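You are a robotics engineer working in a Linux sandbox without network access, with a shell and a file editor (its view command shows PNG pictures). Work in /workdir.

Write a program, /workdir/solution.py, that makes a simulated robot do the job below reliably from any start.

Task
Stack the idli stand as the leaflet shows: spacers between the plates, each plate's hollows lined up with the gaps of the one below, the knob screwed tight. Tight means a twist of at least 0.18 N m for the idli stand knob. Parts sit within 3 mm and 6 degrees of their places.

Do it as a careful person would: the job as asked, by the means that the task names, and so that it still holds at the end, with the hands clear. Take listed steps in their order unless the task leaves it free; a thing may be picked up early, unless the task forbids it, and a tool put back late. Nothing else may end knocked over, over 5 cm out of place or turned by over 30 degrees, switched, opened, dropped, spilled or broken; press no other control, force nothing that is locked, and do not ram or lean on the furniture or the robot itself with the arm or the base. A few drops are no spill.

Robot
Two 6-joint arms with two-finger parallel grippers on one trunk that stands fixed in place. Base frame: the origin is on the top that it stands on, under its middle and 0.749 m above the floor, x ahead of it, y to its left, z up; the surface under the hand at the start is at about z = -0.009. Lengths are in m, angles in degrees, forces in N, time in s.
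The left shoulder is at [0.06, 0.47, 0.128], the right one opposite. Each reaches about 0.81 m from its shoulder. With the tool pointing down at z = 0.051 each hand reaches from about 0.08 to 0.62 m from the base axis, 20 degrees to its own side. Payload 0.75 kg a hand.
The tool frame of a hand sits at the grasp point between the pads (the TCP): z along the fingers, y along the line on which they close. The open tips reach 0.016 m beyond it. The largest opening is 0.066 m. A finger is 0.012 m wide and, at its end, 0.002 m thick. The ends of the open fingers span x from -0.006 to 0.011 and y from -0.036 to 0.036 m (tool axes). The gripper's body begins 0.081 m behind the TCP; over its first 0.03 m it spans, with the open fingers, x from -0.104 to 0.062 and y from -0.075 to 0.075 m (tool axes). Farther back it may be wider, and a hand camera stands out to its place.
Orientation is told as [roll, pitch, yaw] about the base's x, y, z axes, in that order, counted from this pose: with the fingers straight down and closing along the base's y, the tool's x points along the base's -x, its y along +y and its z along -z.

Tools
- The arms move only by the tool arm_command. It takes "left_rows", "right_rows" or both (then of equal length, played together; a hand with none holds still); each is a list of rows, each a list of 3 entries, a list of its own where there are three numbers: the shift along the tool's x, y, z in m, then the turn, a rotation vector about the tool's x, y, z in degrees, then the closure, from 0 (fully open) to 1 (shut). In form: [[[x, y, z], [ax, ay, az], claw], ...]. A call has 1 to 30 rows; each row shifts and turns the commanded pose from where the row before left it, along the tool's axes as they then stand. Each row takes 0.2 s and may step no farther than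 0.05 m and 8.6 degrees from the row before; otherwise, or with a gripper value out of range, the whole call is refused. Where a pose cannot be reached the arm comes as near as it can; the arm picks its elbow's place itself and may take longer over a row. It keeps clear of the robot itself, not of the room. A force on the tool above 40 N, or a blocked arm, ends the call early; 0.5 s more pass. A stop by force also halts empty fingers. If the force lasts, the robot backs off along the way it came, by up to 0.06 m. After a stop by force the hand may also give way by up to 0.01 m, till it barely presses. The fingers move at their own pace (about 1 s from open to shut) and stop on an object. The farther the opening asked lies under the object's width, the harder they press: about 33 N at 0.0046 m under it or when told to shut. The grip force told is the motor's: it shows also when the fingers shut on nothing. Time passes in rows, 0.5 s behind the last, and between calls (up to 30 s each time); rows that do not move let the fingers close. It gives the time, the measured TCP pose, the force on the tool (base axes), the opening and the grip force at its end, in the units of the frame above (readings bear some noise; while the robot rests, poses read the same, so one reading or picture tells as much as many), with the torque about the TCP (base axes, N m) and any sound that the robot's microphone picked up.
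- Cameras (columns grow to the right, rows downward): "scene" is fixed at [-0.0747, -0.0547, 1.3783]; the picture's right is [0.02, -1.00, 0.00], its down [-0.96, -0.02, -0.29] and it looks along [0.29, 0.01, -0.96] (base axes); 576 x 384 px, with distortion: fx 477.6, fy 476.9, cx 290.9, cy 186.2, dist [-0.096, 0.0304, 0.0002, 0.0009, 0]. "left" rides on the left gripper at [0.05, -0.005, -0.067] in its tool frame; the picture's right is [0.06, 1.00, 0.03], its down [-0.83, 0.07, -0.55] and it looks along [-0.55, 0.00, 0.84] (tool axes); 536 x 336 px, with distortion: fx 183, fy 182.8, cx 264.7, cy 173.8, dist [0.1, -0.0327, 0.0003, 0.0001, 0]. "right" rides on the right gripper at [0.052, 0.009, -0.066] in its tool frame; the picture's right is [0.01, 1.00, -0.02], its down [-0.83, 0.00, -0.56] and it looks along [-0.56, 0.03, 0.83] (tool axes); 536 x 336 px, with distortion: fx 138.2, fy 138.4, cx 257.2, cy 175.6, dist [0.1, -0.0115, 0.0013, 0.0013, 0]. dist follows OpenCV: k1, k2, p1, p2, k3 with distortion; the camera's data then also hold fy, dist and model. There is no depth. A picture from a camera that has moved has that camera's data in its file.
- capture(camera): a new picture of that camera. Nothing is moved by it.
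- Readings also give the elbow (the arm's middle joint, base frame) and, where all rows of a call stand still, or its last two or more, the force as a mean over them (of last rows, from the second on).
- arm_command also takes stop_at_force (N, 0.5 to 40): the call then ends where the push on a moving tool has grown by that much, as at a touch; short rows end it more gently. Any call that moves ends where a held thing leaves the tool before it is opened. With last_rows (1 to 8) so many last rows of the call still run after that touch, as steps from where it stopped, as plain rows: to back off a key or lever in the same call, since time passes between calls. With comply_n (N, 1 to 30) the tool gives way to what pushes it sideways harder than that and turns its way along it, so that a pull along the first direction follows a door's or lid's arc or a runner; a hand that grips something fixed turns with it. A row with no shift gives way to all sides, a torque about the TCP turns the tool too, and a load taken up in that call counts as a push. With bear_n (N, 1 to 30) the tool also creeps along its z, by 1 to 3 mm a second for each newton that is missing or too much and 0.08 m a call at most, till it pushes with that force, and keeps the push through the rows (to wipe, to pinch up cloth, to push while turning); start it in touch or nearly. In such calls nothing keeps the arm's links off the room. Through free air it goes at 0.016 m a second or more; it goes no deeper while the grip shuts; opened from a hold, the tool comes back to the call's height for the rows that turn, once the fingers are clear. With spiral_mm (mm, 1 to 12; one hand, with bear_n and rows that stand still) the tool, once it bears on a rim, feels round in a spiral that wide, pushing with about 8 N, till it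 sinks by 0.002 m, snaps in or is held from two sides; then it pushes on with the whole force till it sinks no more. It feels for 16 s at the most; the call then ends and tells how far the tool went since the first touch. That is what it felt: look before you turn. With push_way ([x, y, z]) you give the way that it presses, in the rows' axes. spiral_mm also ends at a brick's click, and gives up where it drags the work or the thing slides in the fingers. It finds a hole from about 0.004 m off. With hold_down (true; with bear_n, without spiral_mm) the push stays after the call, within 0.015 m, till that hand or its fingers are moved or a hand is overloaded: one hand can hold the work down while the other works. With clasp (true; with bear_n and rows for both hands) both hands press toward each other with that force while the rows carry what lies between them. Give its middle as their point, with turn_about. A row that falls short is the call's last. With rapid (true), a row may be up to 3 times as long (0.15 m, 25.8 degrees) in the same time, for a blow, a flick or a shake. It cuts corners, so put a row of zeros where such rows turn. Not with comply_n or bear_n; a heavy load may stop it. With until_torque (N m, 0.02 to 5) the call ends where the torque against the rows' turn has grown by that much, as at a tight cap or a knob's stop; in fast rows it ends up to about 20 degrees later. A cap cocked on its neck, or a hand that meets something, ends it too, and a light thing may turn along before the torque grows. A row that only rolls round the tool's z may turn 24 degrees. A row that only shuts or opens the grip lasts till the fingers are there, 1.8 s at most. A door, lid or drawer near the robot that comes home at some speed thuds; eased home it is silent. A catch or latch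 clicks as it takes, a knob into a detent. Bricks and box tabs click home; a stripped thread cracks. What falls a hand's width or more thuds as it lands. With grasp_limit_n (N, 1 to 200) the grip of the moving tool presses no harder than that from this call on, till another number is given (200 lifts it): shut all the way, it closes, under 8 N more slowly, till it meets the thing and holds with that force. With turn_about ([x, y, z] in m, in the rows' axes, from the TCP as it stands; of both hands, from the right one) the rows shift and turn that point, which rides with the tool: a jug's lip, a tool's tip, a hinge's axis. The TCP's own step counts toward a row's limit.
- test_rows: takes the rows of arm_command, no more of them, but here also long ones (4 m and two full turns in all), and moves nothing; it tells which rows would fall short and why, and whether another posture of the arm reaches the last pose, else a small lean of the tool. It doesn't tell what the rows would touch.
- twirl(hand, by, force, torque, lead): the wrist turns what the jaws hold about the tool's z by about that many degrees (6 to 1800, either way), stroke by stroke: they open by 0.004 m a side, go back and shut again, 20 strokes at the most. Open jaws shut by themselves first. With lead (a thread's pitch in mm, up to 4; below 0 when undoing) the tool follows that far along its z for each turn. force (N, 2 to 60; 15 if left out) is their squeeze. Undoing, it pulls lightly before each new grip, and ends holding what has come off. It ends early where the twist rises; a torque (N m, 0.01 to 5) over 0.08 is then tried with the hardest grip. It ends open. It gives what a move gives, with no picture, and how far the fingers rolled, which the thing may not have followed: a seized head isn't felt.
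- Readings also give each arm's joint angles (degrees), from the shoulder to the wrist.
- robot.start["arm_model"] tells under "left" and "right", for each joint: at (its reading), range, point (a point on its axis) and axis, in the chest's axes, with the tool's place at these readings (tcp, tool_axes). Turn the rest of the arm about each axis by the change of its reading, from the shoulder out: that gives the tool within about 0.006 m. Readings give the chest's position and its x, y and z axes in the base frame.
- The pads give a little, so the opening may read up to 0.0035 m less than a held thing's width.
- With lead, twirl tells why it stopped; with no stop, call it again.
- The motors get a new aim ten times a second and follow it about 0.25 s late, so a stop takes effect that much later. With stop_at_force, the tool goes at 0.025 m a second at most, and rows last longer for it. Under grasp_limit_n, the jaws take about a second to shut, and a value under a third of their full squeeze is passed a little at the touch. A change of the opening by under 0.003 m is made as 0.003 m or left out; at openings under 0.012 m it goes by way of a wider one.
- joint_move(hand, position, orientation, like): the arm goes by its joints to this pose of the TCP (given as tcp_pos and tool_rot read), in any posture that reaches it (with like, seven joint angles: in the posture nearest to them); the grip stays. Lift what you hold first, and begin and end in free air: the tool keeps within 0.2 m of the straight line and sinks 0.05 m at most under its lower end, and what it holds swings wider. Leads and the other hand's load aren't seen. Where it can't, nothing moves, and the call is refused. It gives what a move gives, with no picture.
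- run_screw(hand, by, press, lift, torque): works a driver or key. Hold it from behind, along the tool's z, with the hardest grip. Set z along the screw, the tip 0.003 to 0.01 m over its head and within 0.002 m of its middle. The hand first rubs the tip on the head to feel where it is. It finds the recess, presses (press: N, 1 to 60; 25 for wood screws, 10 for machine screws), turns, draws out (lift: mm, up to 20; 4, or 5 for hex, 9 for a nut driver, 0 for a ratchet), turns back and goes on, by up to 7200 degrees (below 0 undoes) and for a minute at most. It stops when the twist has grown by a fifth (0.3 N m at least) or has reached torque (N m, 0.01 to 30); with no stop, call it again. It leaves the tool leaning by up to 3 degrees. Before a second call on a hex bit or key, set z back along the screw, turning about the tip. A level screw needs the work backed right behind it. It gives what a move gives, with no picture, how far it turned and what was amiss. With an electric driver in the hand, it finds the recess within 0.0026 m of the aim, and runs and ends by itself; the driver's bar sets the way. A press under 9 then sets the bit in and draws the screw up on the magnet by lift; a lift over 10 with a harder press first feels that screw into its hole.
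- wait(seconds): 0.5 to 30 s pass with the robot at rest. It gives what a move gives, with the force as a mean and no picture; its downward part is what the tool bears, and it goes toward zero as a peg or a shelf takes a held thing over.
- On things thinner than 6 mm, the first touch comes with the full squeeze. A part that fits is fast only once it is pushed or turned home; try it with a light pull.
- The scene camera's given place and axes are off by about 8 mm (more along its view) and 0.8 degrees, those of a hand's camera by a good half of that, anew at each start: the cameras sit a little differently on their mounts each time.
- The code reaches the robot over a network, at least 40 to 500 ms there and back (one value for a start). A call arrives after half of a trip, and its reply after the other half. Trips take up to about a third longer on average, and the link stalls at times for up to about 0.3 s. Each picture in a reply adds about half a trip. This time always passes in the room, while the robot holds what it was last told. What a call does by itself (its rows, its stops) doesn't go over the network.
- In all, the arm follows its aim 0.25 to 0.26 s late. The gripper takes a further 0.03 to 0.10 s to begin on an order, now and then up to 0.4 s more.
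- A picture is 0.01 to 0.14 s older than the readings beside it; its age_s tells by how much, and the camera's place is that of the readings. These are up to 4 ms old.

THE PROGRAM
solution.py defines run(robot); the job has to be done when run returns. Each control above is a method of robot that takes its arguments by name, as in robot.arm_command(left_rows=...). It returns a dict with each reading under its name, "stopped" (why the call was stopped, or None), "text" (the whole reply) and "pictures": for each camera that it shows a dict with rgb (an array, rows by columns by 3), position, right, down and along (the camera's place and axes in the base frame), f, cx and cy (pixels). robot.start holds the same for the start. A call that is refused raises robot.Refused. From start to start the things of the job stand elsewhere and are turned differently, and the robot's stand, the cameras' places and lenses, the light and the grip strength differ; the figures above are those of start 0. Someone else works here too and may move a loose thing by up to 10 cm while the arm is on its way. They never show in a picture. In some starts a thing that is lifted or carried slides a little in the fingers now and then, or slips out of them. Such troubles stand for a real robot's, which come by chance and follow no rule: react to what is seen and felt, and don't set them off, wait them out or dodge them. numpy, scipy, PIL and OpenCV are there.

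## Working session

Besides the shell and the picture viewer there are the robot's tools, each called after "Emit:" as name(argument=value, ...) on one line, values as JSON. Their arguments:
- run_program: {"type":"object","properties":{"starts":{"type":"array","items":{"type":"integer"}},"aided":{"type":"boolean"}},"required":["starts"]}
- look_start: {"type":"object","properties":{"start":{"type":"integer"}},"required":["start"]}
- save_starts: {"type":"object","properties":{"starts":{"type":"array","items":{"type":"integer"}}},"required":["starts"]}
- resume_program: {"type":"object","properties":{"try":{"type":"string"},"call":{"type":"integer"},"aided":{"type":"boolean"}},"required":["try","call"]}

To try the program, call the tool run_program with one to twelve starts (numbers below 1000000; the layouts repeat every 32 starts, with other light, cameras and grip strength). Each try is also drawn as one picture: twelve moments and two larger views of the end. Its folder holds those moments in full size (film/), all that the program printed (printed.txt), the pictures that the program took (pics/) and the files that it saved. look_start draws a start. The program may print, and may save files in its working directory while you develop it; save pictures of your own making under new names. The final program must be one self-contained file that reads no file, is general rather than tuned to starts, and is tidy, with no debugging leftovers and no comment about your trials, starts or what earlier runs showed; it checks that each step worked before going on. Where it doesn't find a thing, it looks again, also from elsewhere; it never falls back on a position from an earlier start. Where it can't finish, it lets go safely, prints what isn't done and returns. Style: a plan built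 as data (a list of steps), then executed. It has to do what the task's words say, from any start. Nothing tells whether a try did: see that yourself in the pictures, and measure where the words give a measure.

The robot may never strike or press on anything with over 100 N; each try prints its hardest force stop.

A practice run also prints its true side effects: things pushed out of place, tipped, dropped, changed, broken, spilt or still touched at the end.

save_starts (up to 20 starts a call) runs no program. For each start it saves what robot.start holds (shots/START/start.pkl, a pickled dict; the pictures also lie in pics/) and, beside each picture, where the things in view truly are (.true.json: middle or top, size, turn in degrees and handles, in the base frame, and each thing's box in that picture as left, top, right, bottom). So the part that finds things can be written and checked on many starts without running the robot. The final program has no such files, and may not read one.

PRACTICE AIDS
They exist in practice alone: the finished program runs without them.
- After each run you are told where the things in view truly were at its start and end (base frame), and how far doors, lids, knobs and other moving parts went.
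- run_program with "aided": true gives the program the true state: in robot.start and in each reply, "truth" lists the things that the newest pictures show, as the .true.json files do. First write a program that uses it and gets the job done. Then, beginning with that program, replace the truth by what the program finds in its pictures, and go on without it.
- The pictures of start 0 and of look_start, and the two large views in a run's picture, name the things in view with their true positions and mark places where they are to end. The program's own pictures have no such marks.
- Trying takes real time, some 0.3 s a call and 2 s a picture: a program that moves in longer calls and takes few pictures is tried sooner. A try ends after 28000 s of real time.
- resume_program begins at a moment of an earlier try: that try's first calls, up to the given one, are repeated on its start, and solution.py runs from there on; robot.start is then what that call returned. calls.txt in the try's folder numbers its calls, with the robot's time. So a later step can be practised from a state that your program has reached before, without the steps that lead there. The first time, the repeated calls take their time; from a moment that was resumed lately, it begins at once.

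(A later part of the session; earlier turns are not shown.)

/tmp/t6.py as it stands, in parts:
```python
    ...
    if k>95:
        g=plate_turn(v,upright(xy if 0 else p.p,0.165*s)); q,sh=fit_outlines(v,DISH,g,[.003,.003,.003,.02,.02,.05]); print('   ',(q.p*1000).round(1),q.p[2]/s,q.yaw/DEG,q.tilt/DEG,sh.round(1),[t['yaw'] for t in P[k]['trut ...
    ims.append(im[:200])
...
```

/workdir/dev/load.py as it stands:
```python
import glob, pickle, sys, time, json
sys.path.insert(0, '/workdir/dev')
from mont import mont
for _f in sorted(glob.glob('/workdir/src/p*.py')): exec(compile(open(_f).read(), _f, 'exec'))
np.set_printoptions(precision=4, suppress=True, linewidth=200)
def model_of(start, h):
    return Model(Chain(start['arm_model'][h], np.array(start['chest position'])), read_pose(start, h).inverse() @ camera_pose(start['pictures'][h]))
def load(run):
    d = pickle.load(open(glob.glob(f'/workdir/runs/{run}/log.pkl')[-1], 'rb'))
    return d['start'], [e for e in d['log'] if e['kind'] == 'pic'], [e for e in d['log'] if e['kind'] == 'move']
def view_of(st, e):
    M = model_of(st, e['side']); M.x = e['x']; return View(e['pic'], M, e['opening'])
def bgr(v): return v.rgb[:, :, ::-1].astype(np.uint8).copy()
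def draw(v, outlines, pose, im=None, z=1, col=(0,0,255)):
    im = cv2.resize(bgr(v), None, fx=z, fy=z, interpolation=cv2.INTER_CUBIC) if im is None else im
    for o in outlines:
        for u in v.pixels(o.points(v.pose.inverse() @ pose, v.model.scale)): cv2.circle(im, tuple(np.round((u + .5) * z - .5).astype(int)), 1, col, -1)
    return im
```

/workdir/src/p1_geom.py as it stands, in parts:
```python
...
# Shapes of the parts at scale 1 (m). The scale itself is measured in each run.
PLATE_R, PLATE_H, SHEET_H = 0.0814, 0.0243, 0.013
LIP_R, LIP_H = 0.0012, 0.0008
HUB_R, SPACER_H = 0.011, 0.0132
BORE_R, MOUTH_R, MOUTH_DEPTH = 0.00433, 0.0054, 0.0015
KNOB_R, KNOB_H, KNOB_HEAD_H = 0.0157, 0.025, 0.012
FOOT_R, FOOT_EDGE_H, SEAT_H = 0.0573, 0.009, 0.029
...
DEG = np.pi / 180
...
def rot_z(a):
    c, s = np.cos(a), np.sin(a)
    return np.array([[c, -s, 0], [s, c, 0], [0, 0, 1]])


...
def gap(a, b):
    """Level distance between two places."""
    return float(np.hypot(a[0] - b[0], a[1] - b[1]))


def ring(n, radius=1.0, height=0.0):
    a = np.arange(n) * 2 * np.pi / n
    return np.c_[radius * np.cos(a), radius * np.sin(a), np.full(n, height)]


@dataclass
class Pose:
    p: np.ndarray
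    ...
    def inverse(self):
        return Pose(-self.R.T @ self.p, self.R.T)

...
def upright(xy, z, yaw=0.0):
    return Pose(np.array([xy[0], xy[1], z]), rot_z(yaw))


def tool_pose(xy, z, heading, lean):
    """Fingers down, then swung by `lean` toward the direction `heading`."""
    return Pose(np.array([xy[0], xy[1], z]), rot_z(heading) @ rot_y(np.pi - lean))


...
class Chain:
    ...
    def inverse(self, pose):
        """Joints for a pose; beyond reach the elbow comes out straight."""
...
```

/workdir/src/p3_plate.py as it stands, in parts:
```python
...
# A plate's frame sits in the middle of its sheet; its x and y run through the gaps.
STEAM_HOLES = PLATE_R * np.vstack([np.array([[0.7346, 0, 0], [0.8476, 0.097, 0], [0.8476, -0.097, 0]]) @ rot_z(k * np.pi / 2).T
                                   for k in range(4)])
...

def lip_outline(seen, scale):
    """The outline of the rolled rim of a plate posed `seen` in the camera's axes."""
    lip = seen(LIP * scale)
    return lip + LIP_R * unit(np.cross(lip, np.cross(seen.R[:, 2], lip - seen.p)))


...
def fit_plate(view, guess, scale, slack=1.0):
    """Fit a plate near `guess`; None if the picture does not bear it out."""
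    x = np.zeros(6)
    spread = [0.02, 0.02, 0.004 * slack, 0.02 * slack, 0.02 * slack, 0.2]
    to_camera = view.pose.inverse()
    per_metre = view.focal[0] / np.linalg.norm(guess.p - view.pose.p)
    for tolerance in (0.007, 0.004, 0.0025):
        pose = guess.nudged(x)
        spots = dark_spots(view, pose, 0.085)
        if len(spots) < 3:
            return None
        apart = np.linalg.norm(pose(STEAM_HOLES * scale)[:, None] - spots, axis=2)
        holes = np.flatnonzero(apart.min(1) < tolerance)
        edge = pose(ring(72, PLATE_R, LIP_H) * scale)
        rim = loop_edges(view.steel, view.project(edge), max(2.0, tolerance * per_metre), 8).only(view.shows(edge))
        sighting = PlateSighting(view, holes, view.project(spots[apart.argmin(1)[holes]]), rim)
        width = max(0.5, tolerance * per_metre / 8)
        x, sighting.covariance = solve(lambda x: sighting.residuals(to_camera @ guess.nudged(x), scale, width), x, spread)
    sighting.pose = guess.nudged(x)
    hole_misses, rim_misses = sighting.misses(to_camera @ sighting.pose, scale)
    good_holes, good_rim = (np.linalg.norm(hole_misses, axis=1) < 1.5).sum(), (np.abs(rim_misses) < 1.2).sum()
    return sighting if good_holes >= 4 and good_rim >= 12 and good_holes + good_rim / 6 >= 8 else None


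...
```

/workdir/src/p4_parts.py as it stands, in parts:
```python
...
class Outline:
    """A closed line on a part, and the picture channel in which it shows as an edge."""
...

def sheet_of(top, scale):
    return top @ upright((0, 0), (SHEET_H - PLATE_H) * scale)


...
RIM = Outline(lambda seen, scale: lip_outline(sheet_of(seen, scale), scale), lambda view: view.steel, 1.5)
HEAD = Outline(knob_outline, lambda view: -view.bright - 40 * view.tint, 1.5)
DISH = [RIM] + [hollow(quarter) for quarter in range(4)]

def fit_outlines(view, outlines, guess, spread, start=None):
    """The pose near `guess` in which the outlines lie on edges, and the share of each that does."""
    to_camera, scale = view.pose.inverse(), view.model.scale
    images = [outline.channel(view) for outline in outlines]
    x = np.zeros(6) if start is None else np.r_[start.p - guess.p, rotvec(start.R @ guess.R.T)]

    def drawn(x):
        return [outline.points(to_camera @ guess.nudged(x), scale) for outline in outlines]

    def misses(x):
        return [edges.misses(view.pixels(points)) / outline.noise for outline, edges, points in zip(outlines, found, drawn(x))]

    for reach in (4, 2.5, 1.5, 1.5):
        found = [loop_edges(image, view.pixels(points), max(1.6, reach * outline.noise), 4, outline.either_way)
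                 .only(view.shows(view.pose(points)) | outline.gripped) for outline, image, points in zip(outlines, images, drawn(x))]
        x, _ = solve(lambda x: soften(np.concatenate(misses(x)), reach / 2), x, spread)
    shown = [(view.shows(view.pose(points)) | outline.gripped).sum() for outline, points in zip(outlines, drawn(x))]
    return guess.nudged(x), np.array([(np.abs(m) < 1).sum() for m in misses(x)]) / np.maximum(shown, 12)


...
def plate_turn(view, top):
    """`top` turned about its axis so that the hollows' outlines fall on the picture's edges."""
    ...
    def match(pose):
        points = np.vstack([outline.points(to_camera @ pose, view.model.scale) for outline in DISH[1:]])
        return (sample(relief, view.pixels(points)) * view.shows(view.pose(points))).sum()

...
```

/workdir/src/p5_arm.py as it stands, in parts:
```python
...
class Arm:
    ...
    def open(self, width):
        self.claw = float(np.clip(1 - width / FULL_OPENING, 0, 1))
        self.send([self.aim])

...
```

```bash
cd /workdir && python - <<'E'
p='src/p1_geom.py'; s=open(p).read()
s=s.replace("PLATE_R, PLATE_H, SHEET_H = 0.0814, 0.0243, 0.013\nLIP_R, LIP_H = 0.0012, 0.0008\nHUB_R, SPACER_H = 0.011, 0.0132","PLATE_R, PLATE_H, SHEET_H, RIM_H = 0.0811, 0.0243, 0.0129, 0.0148\nHOLLOW_R, HOLLOW_OUT, HOLLOW_H = 0.03, 0.0473, 0.0131\nHUB_R, SPACER_H = 0.01075, 0.0132")
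s=s.replace("0.00433, 0.0054, 0.0015","0.00425, 0.0053, 0.0015").replace("0.0157, 0.025, 0.012","0.0154, 0.025, 0.012")
open(p,'w').write(s)
p='src/p3_plate.py'; s=open(p).read()
a=s.index("STEAM_HOLES ="); b=s.index("@dataclass\nclass PlateSighting")
s=s[:a]+'''STEAM_HOLES = np.vstack([np.array([[59.8, 0, 0], [69, 7.9, 0], [69, -7.9, 0]]) @ rot_z(k * np.pi / 2).T for k in range(4)]) / 1000
LIP = ring(72, PLATE_R, RIM_H - SHEET_H)


'''+s[b:]
s=s.replace("lip_outline(seen, scale)","seen(LIP * scale)").replace("pose(ring(72, PLATE_R, LIP_H) * scale)","pose(LIP * scale)")
open(p,'w').write(s)
p='src/p4_parts.py'; s=open(p).read()
a=s.index("def sheet_of"); b=s.index("def fit_outlines")
s=s[:a]+'''def fixed(points):
    return lambda seen, scale: seen(points * scale)


BORE = Outline(bore_outline, lambda view: -60 * np.log(view.bright + 30), 0.7, gripped=True)
HUB = Outline(fixed(ring(36, HUB_R)), lambda view: view.steel, 0.5, gripped=True)
HEAD = Outline(knob_outline, lambda view: 40 * view.tint + view.bright, 1.5, either_way=True)
RIM = Outline(fixed(ring(72, PLATE_R, RIM_H - PLATE_H)), lambda view: view.steel, 1.5)
HOLLOWS = [Outline(fixed(ring(36, HOLLOW_R) + middle), lambda view: view.grey, 1.5, either_way=True)
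           for middle in ring(8, HOLLOW_OUT, HOLLOW_H - PLATE_H)[1::2]]


'''.replace("lambda view: 40 * view.tint + view.bright, 1.5, either_way=True","lambda view: -view.bright - 40 * view.tint, 1.5")+s[b:]
s=s.replace("DISH[1:]","HOLLOWS")
open(p,'w').write(s)
s=open('/tmp/t6.py').read().replace("ims=[]","ims=[]; DISH=[RIM]+HOLLOWS",1).replace("g=plate_turn(v,upright(xy if 0 else p.p,0.165*s))","g=plate_turn(v,fit_outlines(v,[RIM],upright(p.p,0.165*s),[.005,.005,.003,.005,.005,1e-4])[0])")
open('/tmp/t6.py','w').write(s)
E
python /tmp/t6.py
```

```text
start18 P z 1.5 d [-0.   0.  -0.2] hand [ 0.1 -0.2 -0.3] tilt 1.8 yaw 0.1 [1.  0.7 0.9 0.6 0.9 0.8 0.8] rod 0.60 ERR [-1.2 -0.6] yawerr 1.2
start18 S z 1.4 d [ 0.5  0.1 -0.6] hand [ 2.  -0.1 -0.8] tilt 0.6 yaw 0.1 [1.  0.9] rod 0.58 ERR [ 0.  -1.4]
start18 P z 2.1 d [ 0.  -0.   0.1] hand [-0.8 -0.1  1.3] tilt 2.4 yaw 0.4 [0.2 0.1 0.9 0.9 0.8 0.2 0.2] rod 0.54 ERR [ 0.2 -0.2] yawerr 3.3
start18 S z 1.1 d [ 0.4  0.3 -0.2] hand [-0.5 -0.1  0. ] tilt 1.1 yaw -0.1 [1.  0.8] rod 0.51 ERR [-0.4 -1.2]
start18 P z 0.3 d [ 0.6 -0.2 -0.4] hand [-0.4 -0.1 -0.4] tilt 0.8 yaw -1.1 [1.  0.6 0.9 0.9 0.9 0.9 0.7] rod 0.56 ERR [ 0.2 -0.2] yawerr 1.3
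start18 S z 2.2 d [ 0.5  0.5 -1. ] hand [ 0.1 -0.1 -0. ] tilt 1.0 yaw 0.2 [1.  0.8] rod 0.48 ERR [-0.4 -0.2]
start18 P z -0.0 d [ 0.3 -0.3 -0.2] hand [-0.7 -0.2 -0.7] tilt 0.8 yaw 3.0 [1.  0.6 0.8 0.8 0.9 0.9 0.7] rod 0.60 ERR [-1.2  0. ] yawerr 0.3
start8 P z 0.8 d [0.3 0.1 0.2] hand [-0.1 -0.3 -0.6] tilt 1.8 yaw 0.9 [1.  0.6 0.5 0.8 0.9 0.8 0.9] rod 0.65 ERR [0.4 0.4] yawerr -1.7
start8 S z 2.6 d [ 0.4  0.4 -0.7] hand [ 0.2 -0.2  2. ] tilt 2.5 yaw -0.2 [1.  0.8] rod 0.66 ERR [-0.8 -0.4]
start8 P z 1.1 d [0.5 0.3 0. ] hand [ 0.  -0.4  0.1] tilt 1.2 yaw 1.2 [1.  0.6 0.5 0.9 0.7 0.8 1. ] rod 0.62 ERR [-0.2  0.2] yawerr -1.7
start8 S z 1.8 d [ 0.8 -0.2 -0.7] hand [-1.  -0.2  0.8] tilt 0.9 yaw 0.0 [1.  0.9] rod 0.62 ERR [0.4 0.8]
start8 P z 0.0 d [-0.  -0.2 -0.1] hand [ 0.3 -0.2 -0.1] tilt 1.7 yaw -0.0 [1.  0.5 0.6 0.8 0.9 0.9 0.7] rod 0.63 ERR [-0.8 -0.4] yawerr -2.0
start8 S z 3.0 d [ 0.7  0.6 -0.9] hand [-1.3 -0.3  1. ] tilt 0.3 yaw 0.1 [1.  0.9] rod 0.63 ERR [-0.6  0.2]
start8 P z 0.1 d [ 0.4 -0.4 -0.1] hand [-0.9 -0.3 -0.4] tilt 0.6 yaw -0.5 [1.  0.4 0.6 0.7 0.7 0.8 0.9] rod 0.55 ERR [-1.4 -1. ] yawerr -1.4
start29 P z 1.1 d [-0.   0.4 -0. ] hand [ 0.5  0.1 -0.2] tilt 1.6 yaw -0.1 [0.8 0.4 0.5 0.8 0.9 1.  0.9] rod 0.53 ERR [ 0.  -0.6] yawerr 0.5
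start29 S z 3.5 d [ 0.2 -0.  -1. ] hand [-1.7  0.1  0.9] tilt 0.7 yaw -0.2 [1.  0.6] rod 0.53 ERR [-1.2 -1.8]
start29 P z 2.0 d [ 0.1  0.4 -0.1] hand [-0.1  0.1 -0.1] tilt 1.9 yaw 0.1 [1.  0.5 0.5 0.8 0.6 0.8 0.8] rod 0.44 ERR [-0.4 -0.6] yawerr 0.8
start29 S z 2.0 d [-0.2  0.1 -0.6] hand [-1.1  0.2  0.6] tilt 1.3 yaw -0.1 [1.  0.6] rod 0.40 ERR [-0.6 -0.6]
[np.float64(0.76)] 92 [ 192.6 -349.5   24.3] [-0.3 -0.4 -0.2] [1.]
[np.float64(0.79)] 93 [ 192.4 -349.7   24. ] [-1.3 -0.1 -0.5] [0.8542]
[np.float64(0.75)] 94 [ 192.2 -349.6   24.2] [-1.  -1.  -0.3] [0.8125]
96 [ 275.7 -186.4  233.7] [-0.9 -1.6 -1.2] [0.9091]
    [ 275.7 -181.3  163.1] 0.16660362345835847 2.920252091773958 0.3663691040141323 [1.  0.4 0.9 0.7 0.7] [2.0]
99 [ 275.9 -178.2  193.8] [-2.5  2.4 -1. ] [0.75]
    [ 274.6 -180.3  162.9] 0.16639253282635513 1.2563932215261133 0.4220898763451591 [1.  1.  0.8 0.6 0.9] [0.0]
100 [ 282.4 -182.4  195.7] [0.4 0.4 0.1] [0.2708]
    [ 275.5 -181.1  162.9] 0.16637452347095028 1.4170317807267414 0.5241158939640342 [1.  1.  0.8 0.6 0.9] [1.0]
```

```bash
cd /workdir && python - <<'E'
exec(open('/workdir/dev/load.py').read())
rows=[]
for n in range(32):
    st=pickle.load(open(f'shots/{n}/start.pkl','rb')); T=json.load(open(glob.glob(f'shots/{n}/pics/*scene*.true.json')[0]))['things']
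    f=[t for t in T if 'foot' in t['name']][0]; C=model_of(st,'right').chain; top=f['foot_top_z'][1]
    b=np.arctan2(f['centre'][1]-C.shoulder[1],f['centre'][0]-C.shoulder[0])
    rows.append([n,gap(f['centre'],C.shoulder)*1000]+[(C.inverse(tool_pose(f['centre'],top+d,b,0))[2]-C.crook)/DEG for d in (0.015,0.035,0.05,0.07)])
print(C.upper,C.fore,C.hand,C.crook/DEG,C.low/DEG,C.high/DEG)
print(np.array(sorted(rows,key=lambda r:-r[1]))[:10].round())
E
```

```text
0.305914546891775 0.299988216435246 0.1997429097615232 11.22822871733849 [-175. -104.    2. -175. -105. -175.] [175.  70. 178. 175. 126. 175.]
[[ 13. 522.  30.  22.  13.   0.]
 [  3. 518.  28.  20.   8.   0.]
 [ 21. 517.  28.  19.   5.   0.]
 [  2. 507.  36.  29.  22.   6.]
 [  0. 503.  40.  34.  29.  19.]
 [  1. 495.  42.  36.  31.  22.]
 [ 15. 489.  47.  42.  37.  30.]
 [ 30. 487.  46.  41.  37.  29.]
 [ 31. 485.  46.  41.  36.  28.]
 [  7. 485.  44.  39.  34.  26.]]
```

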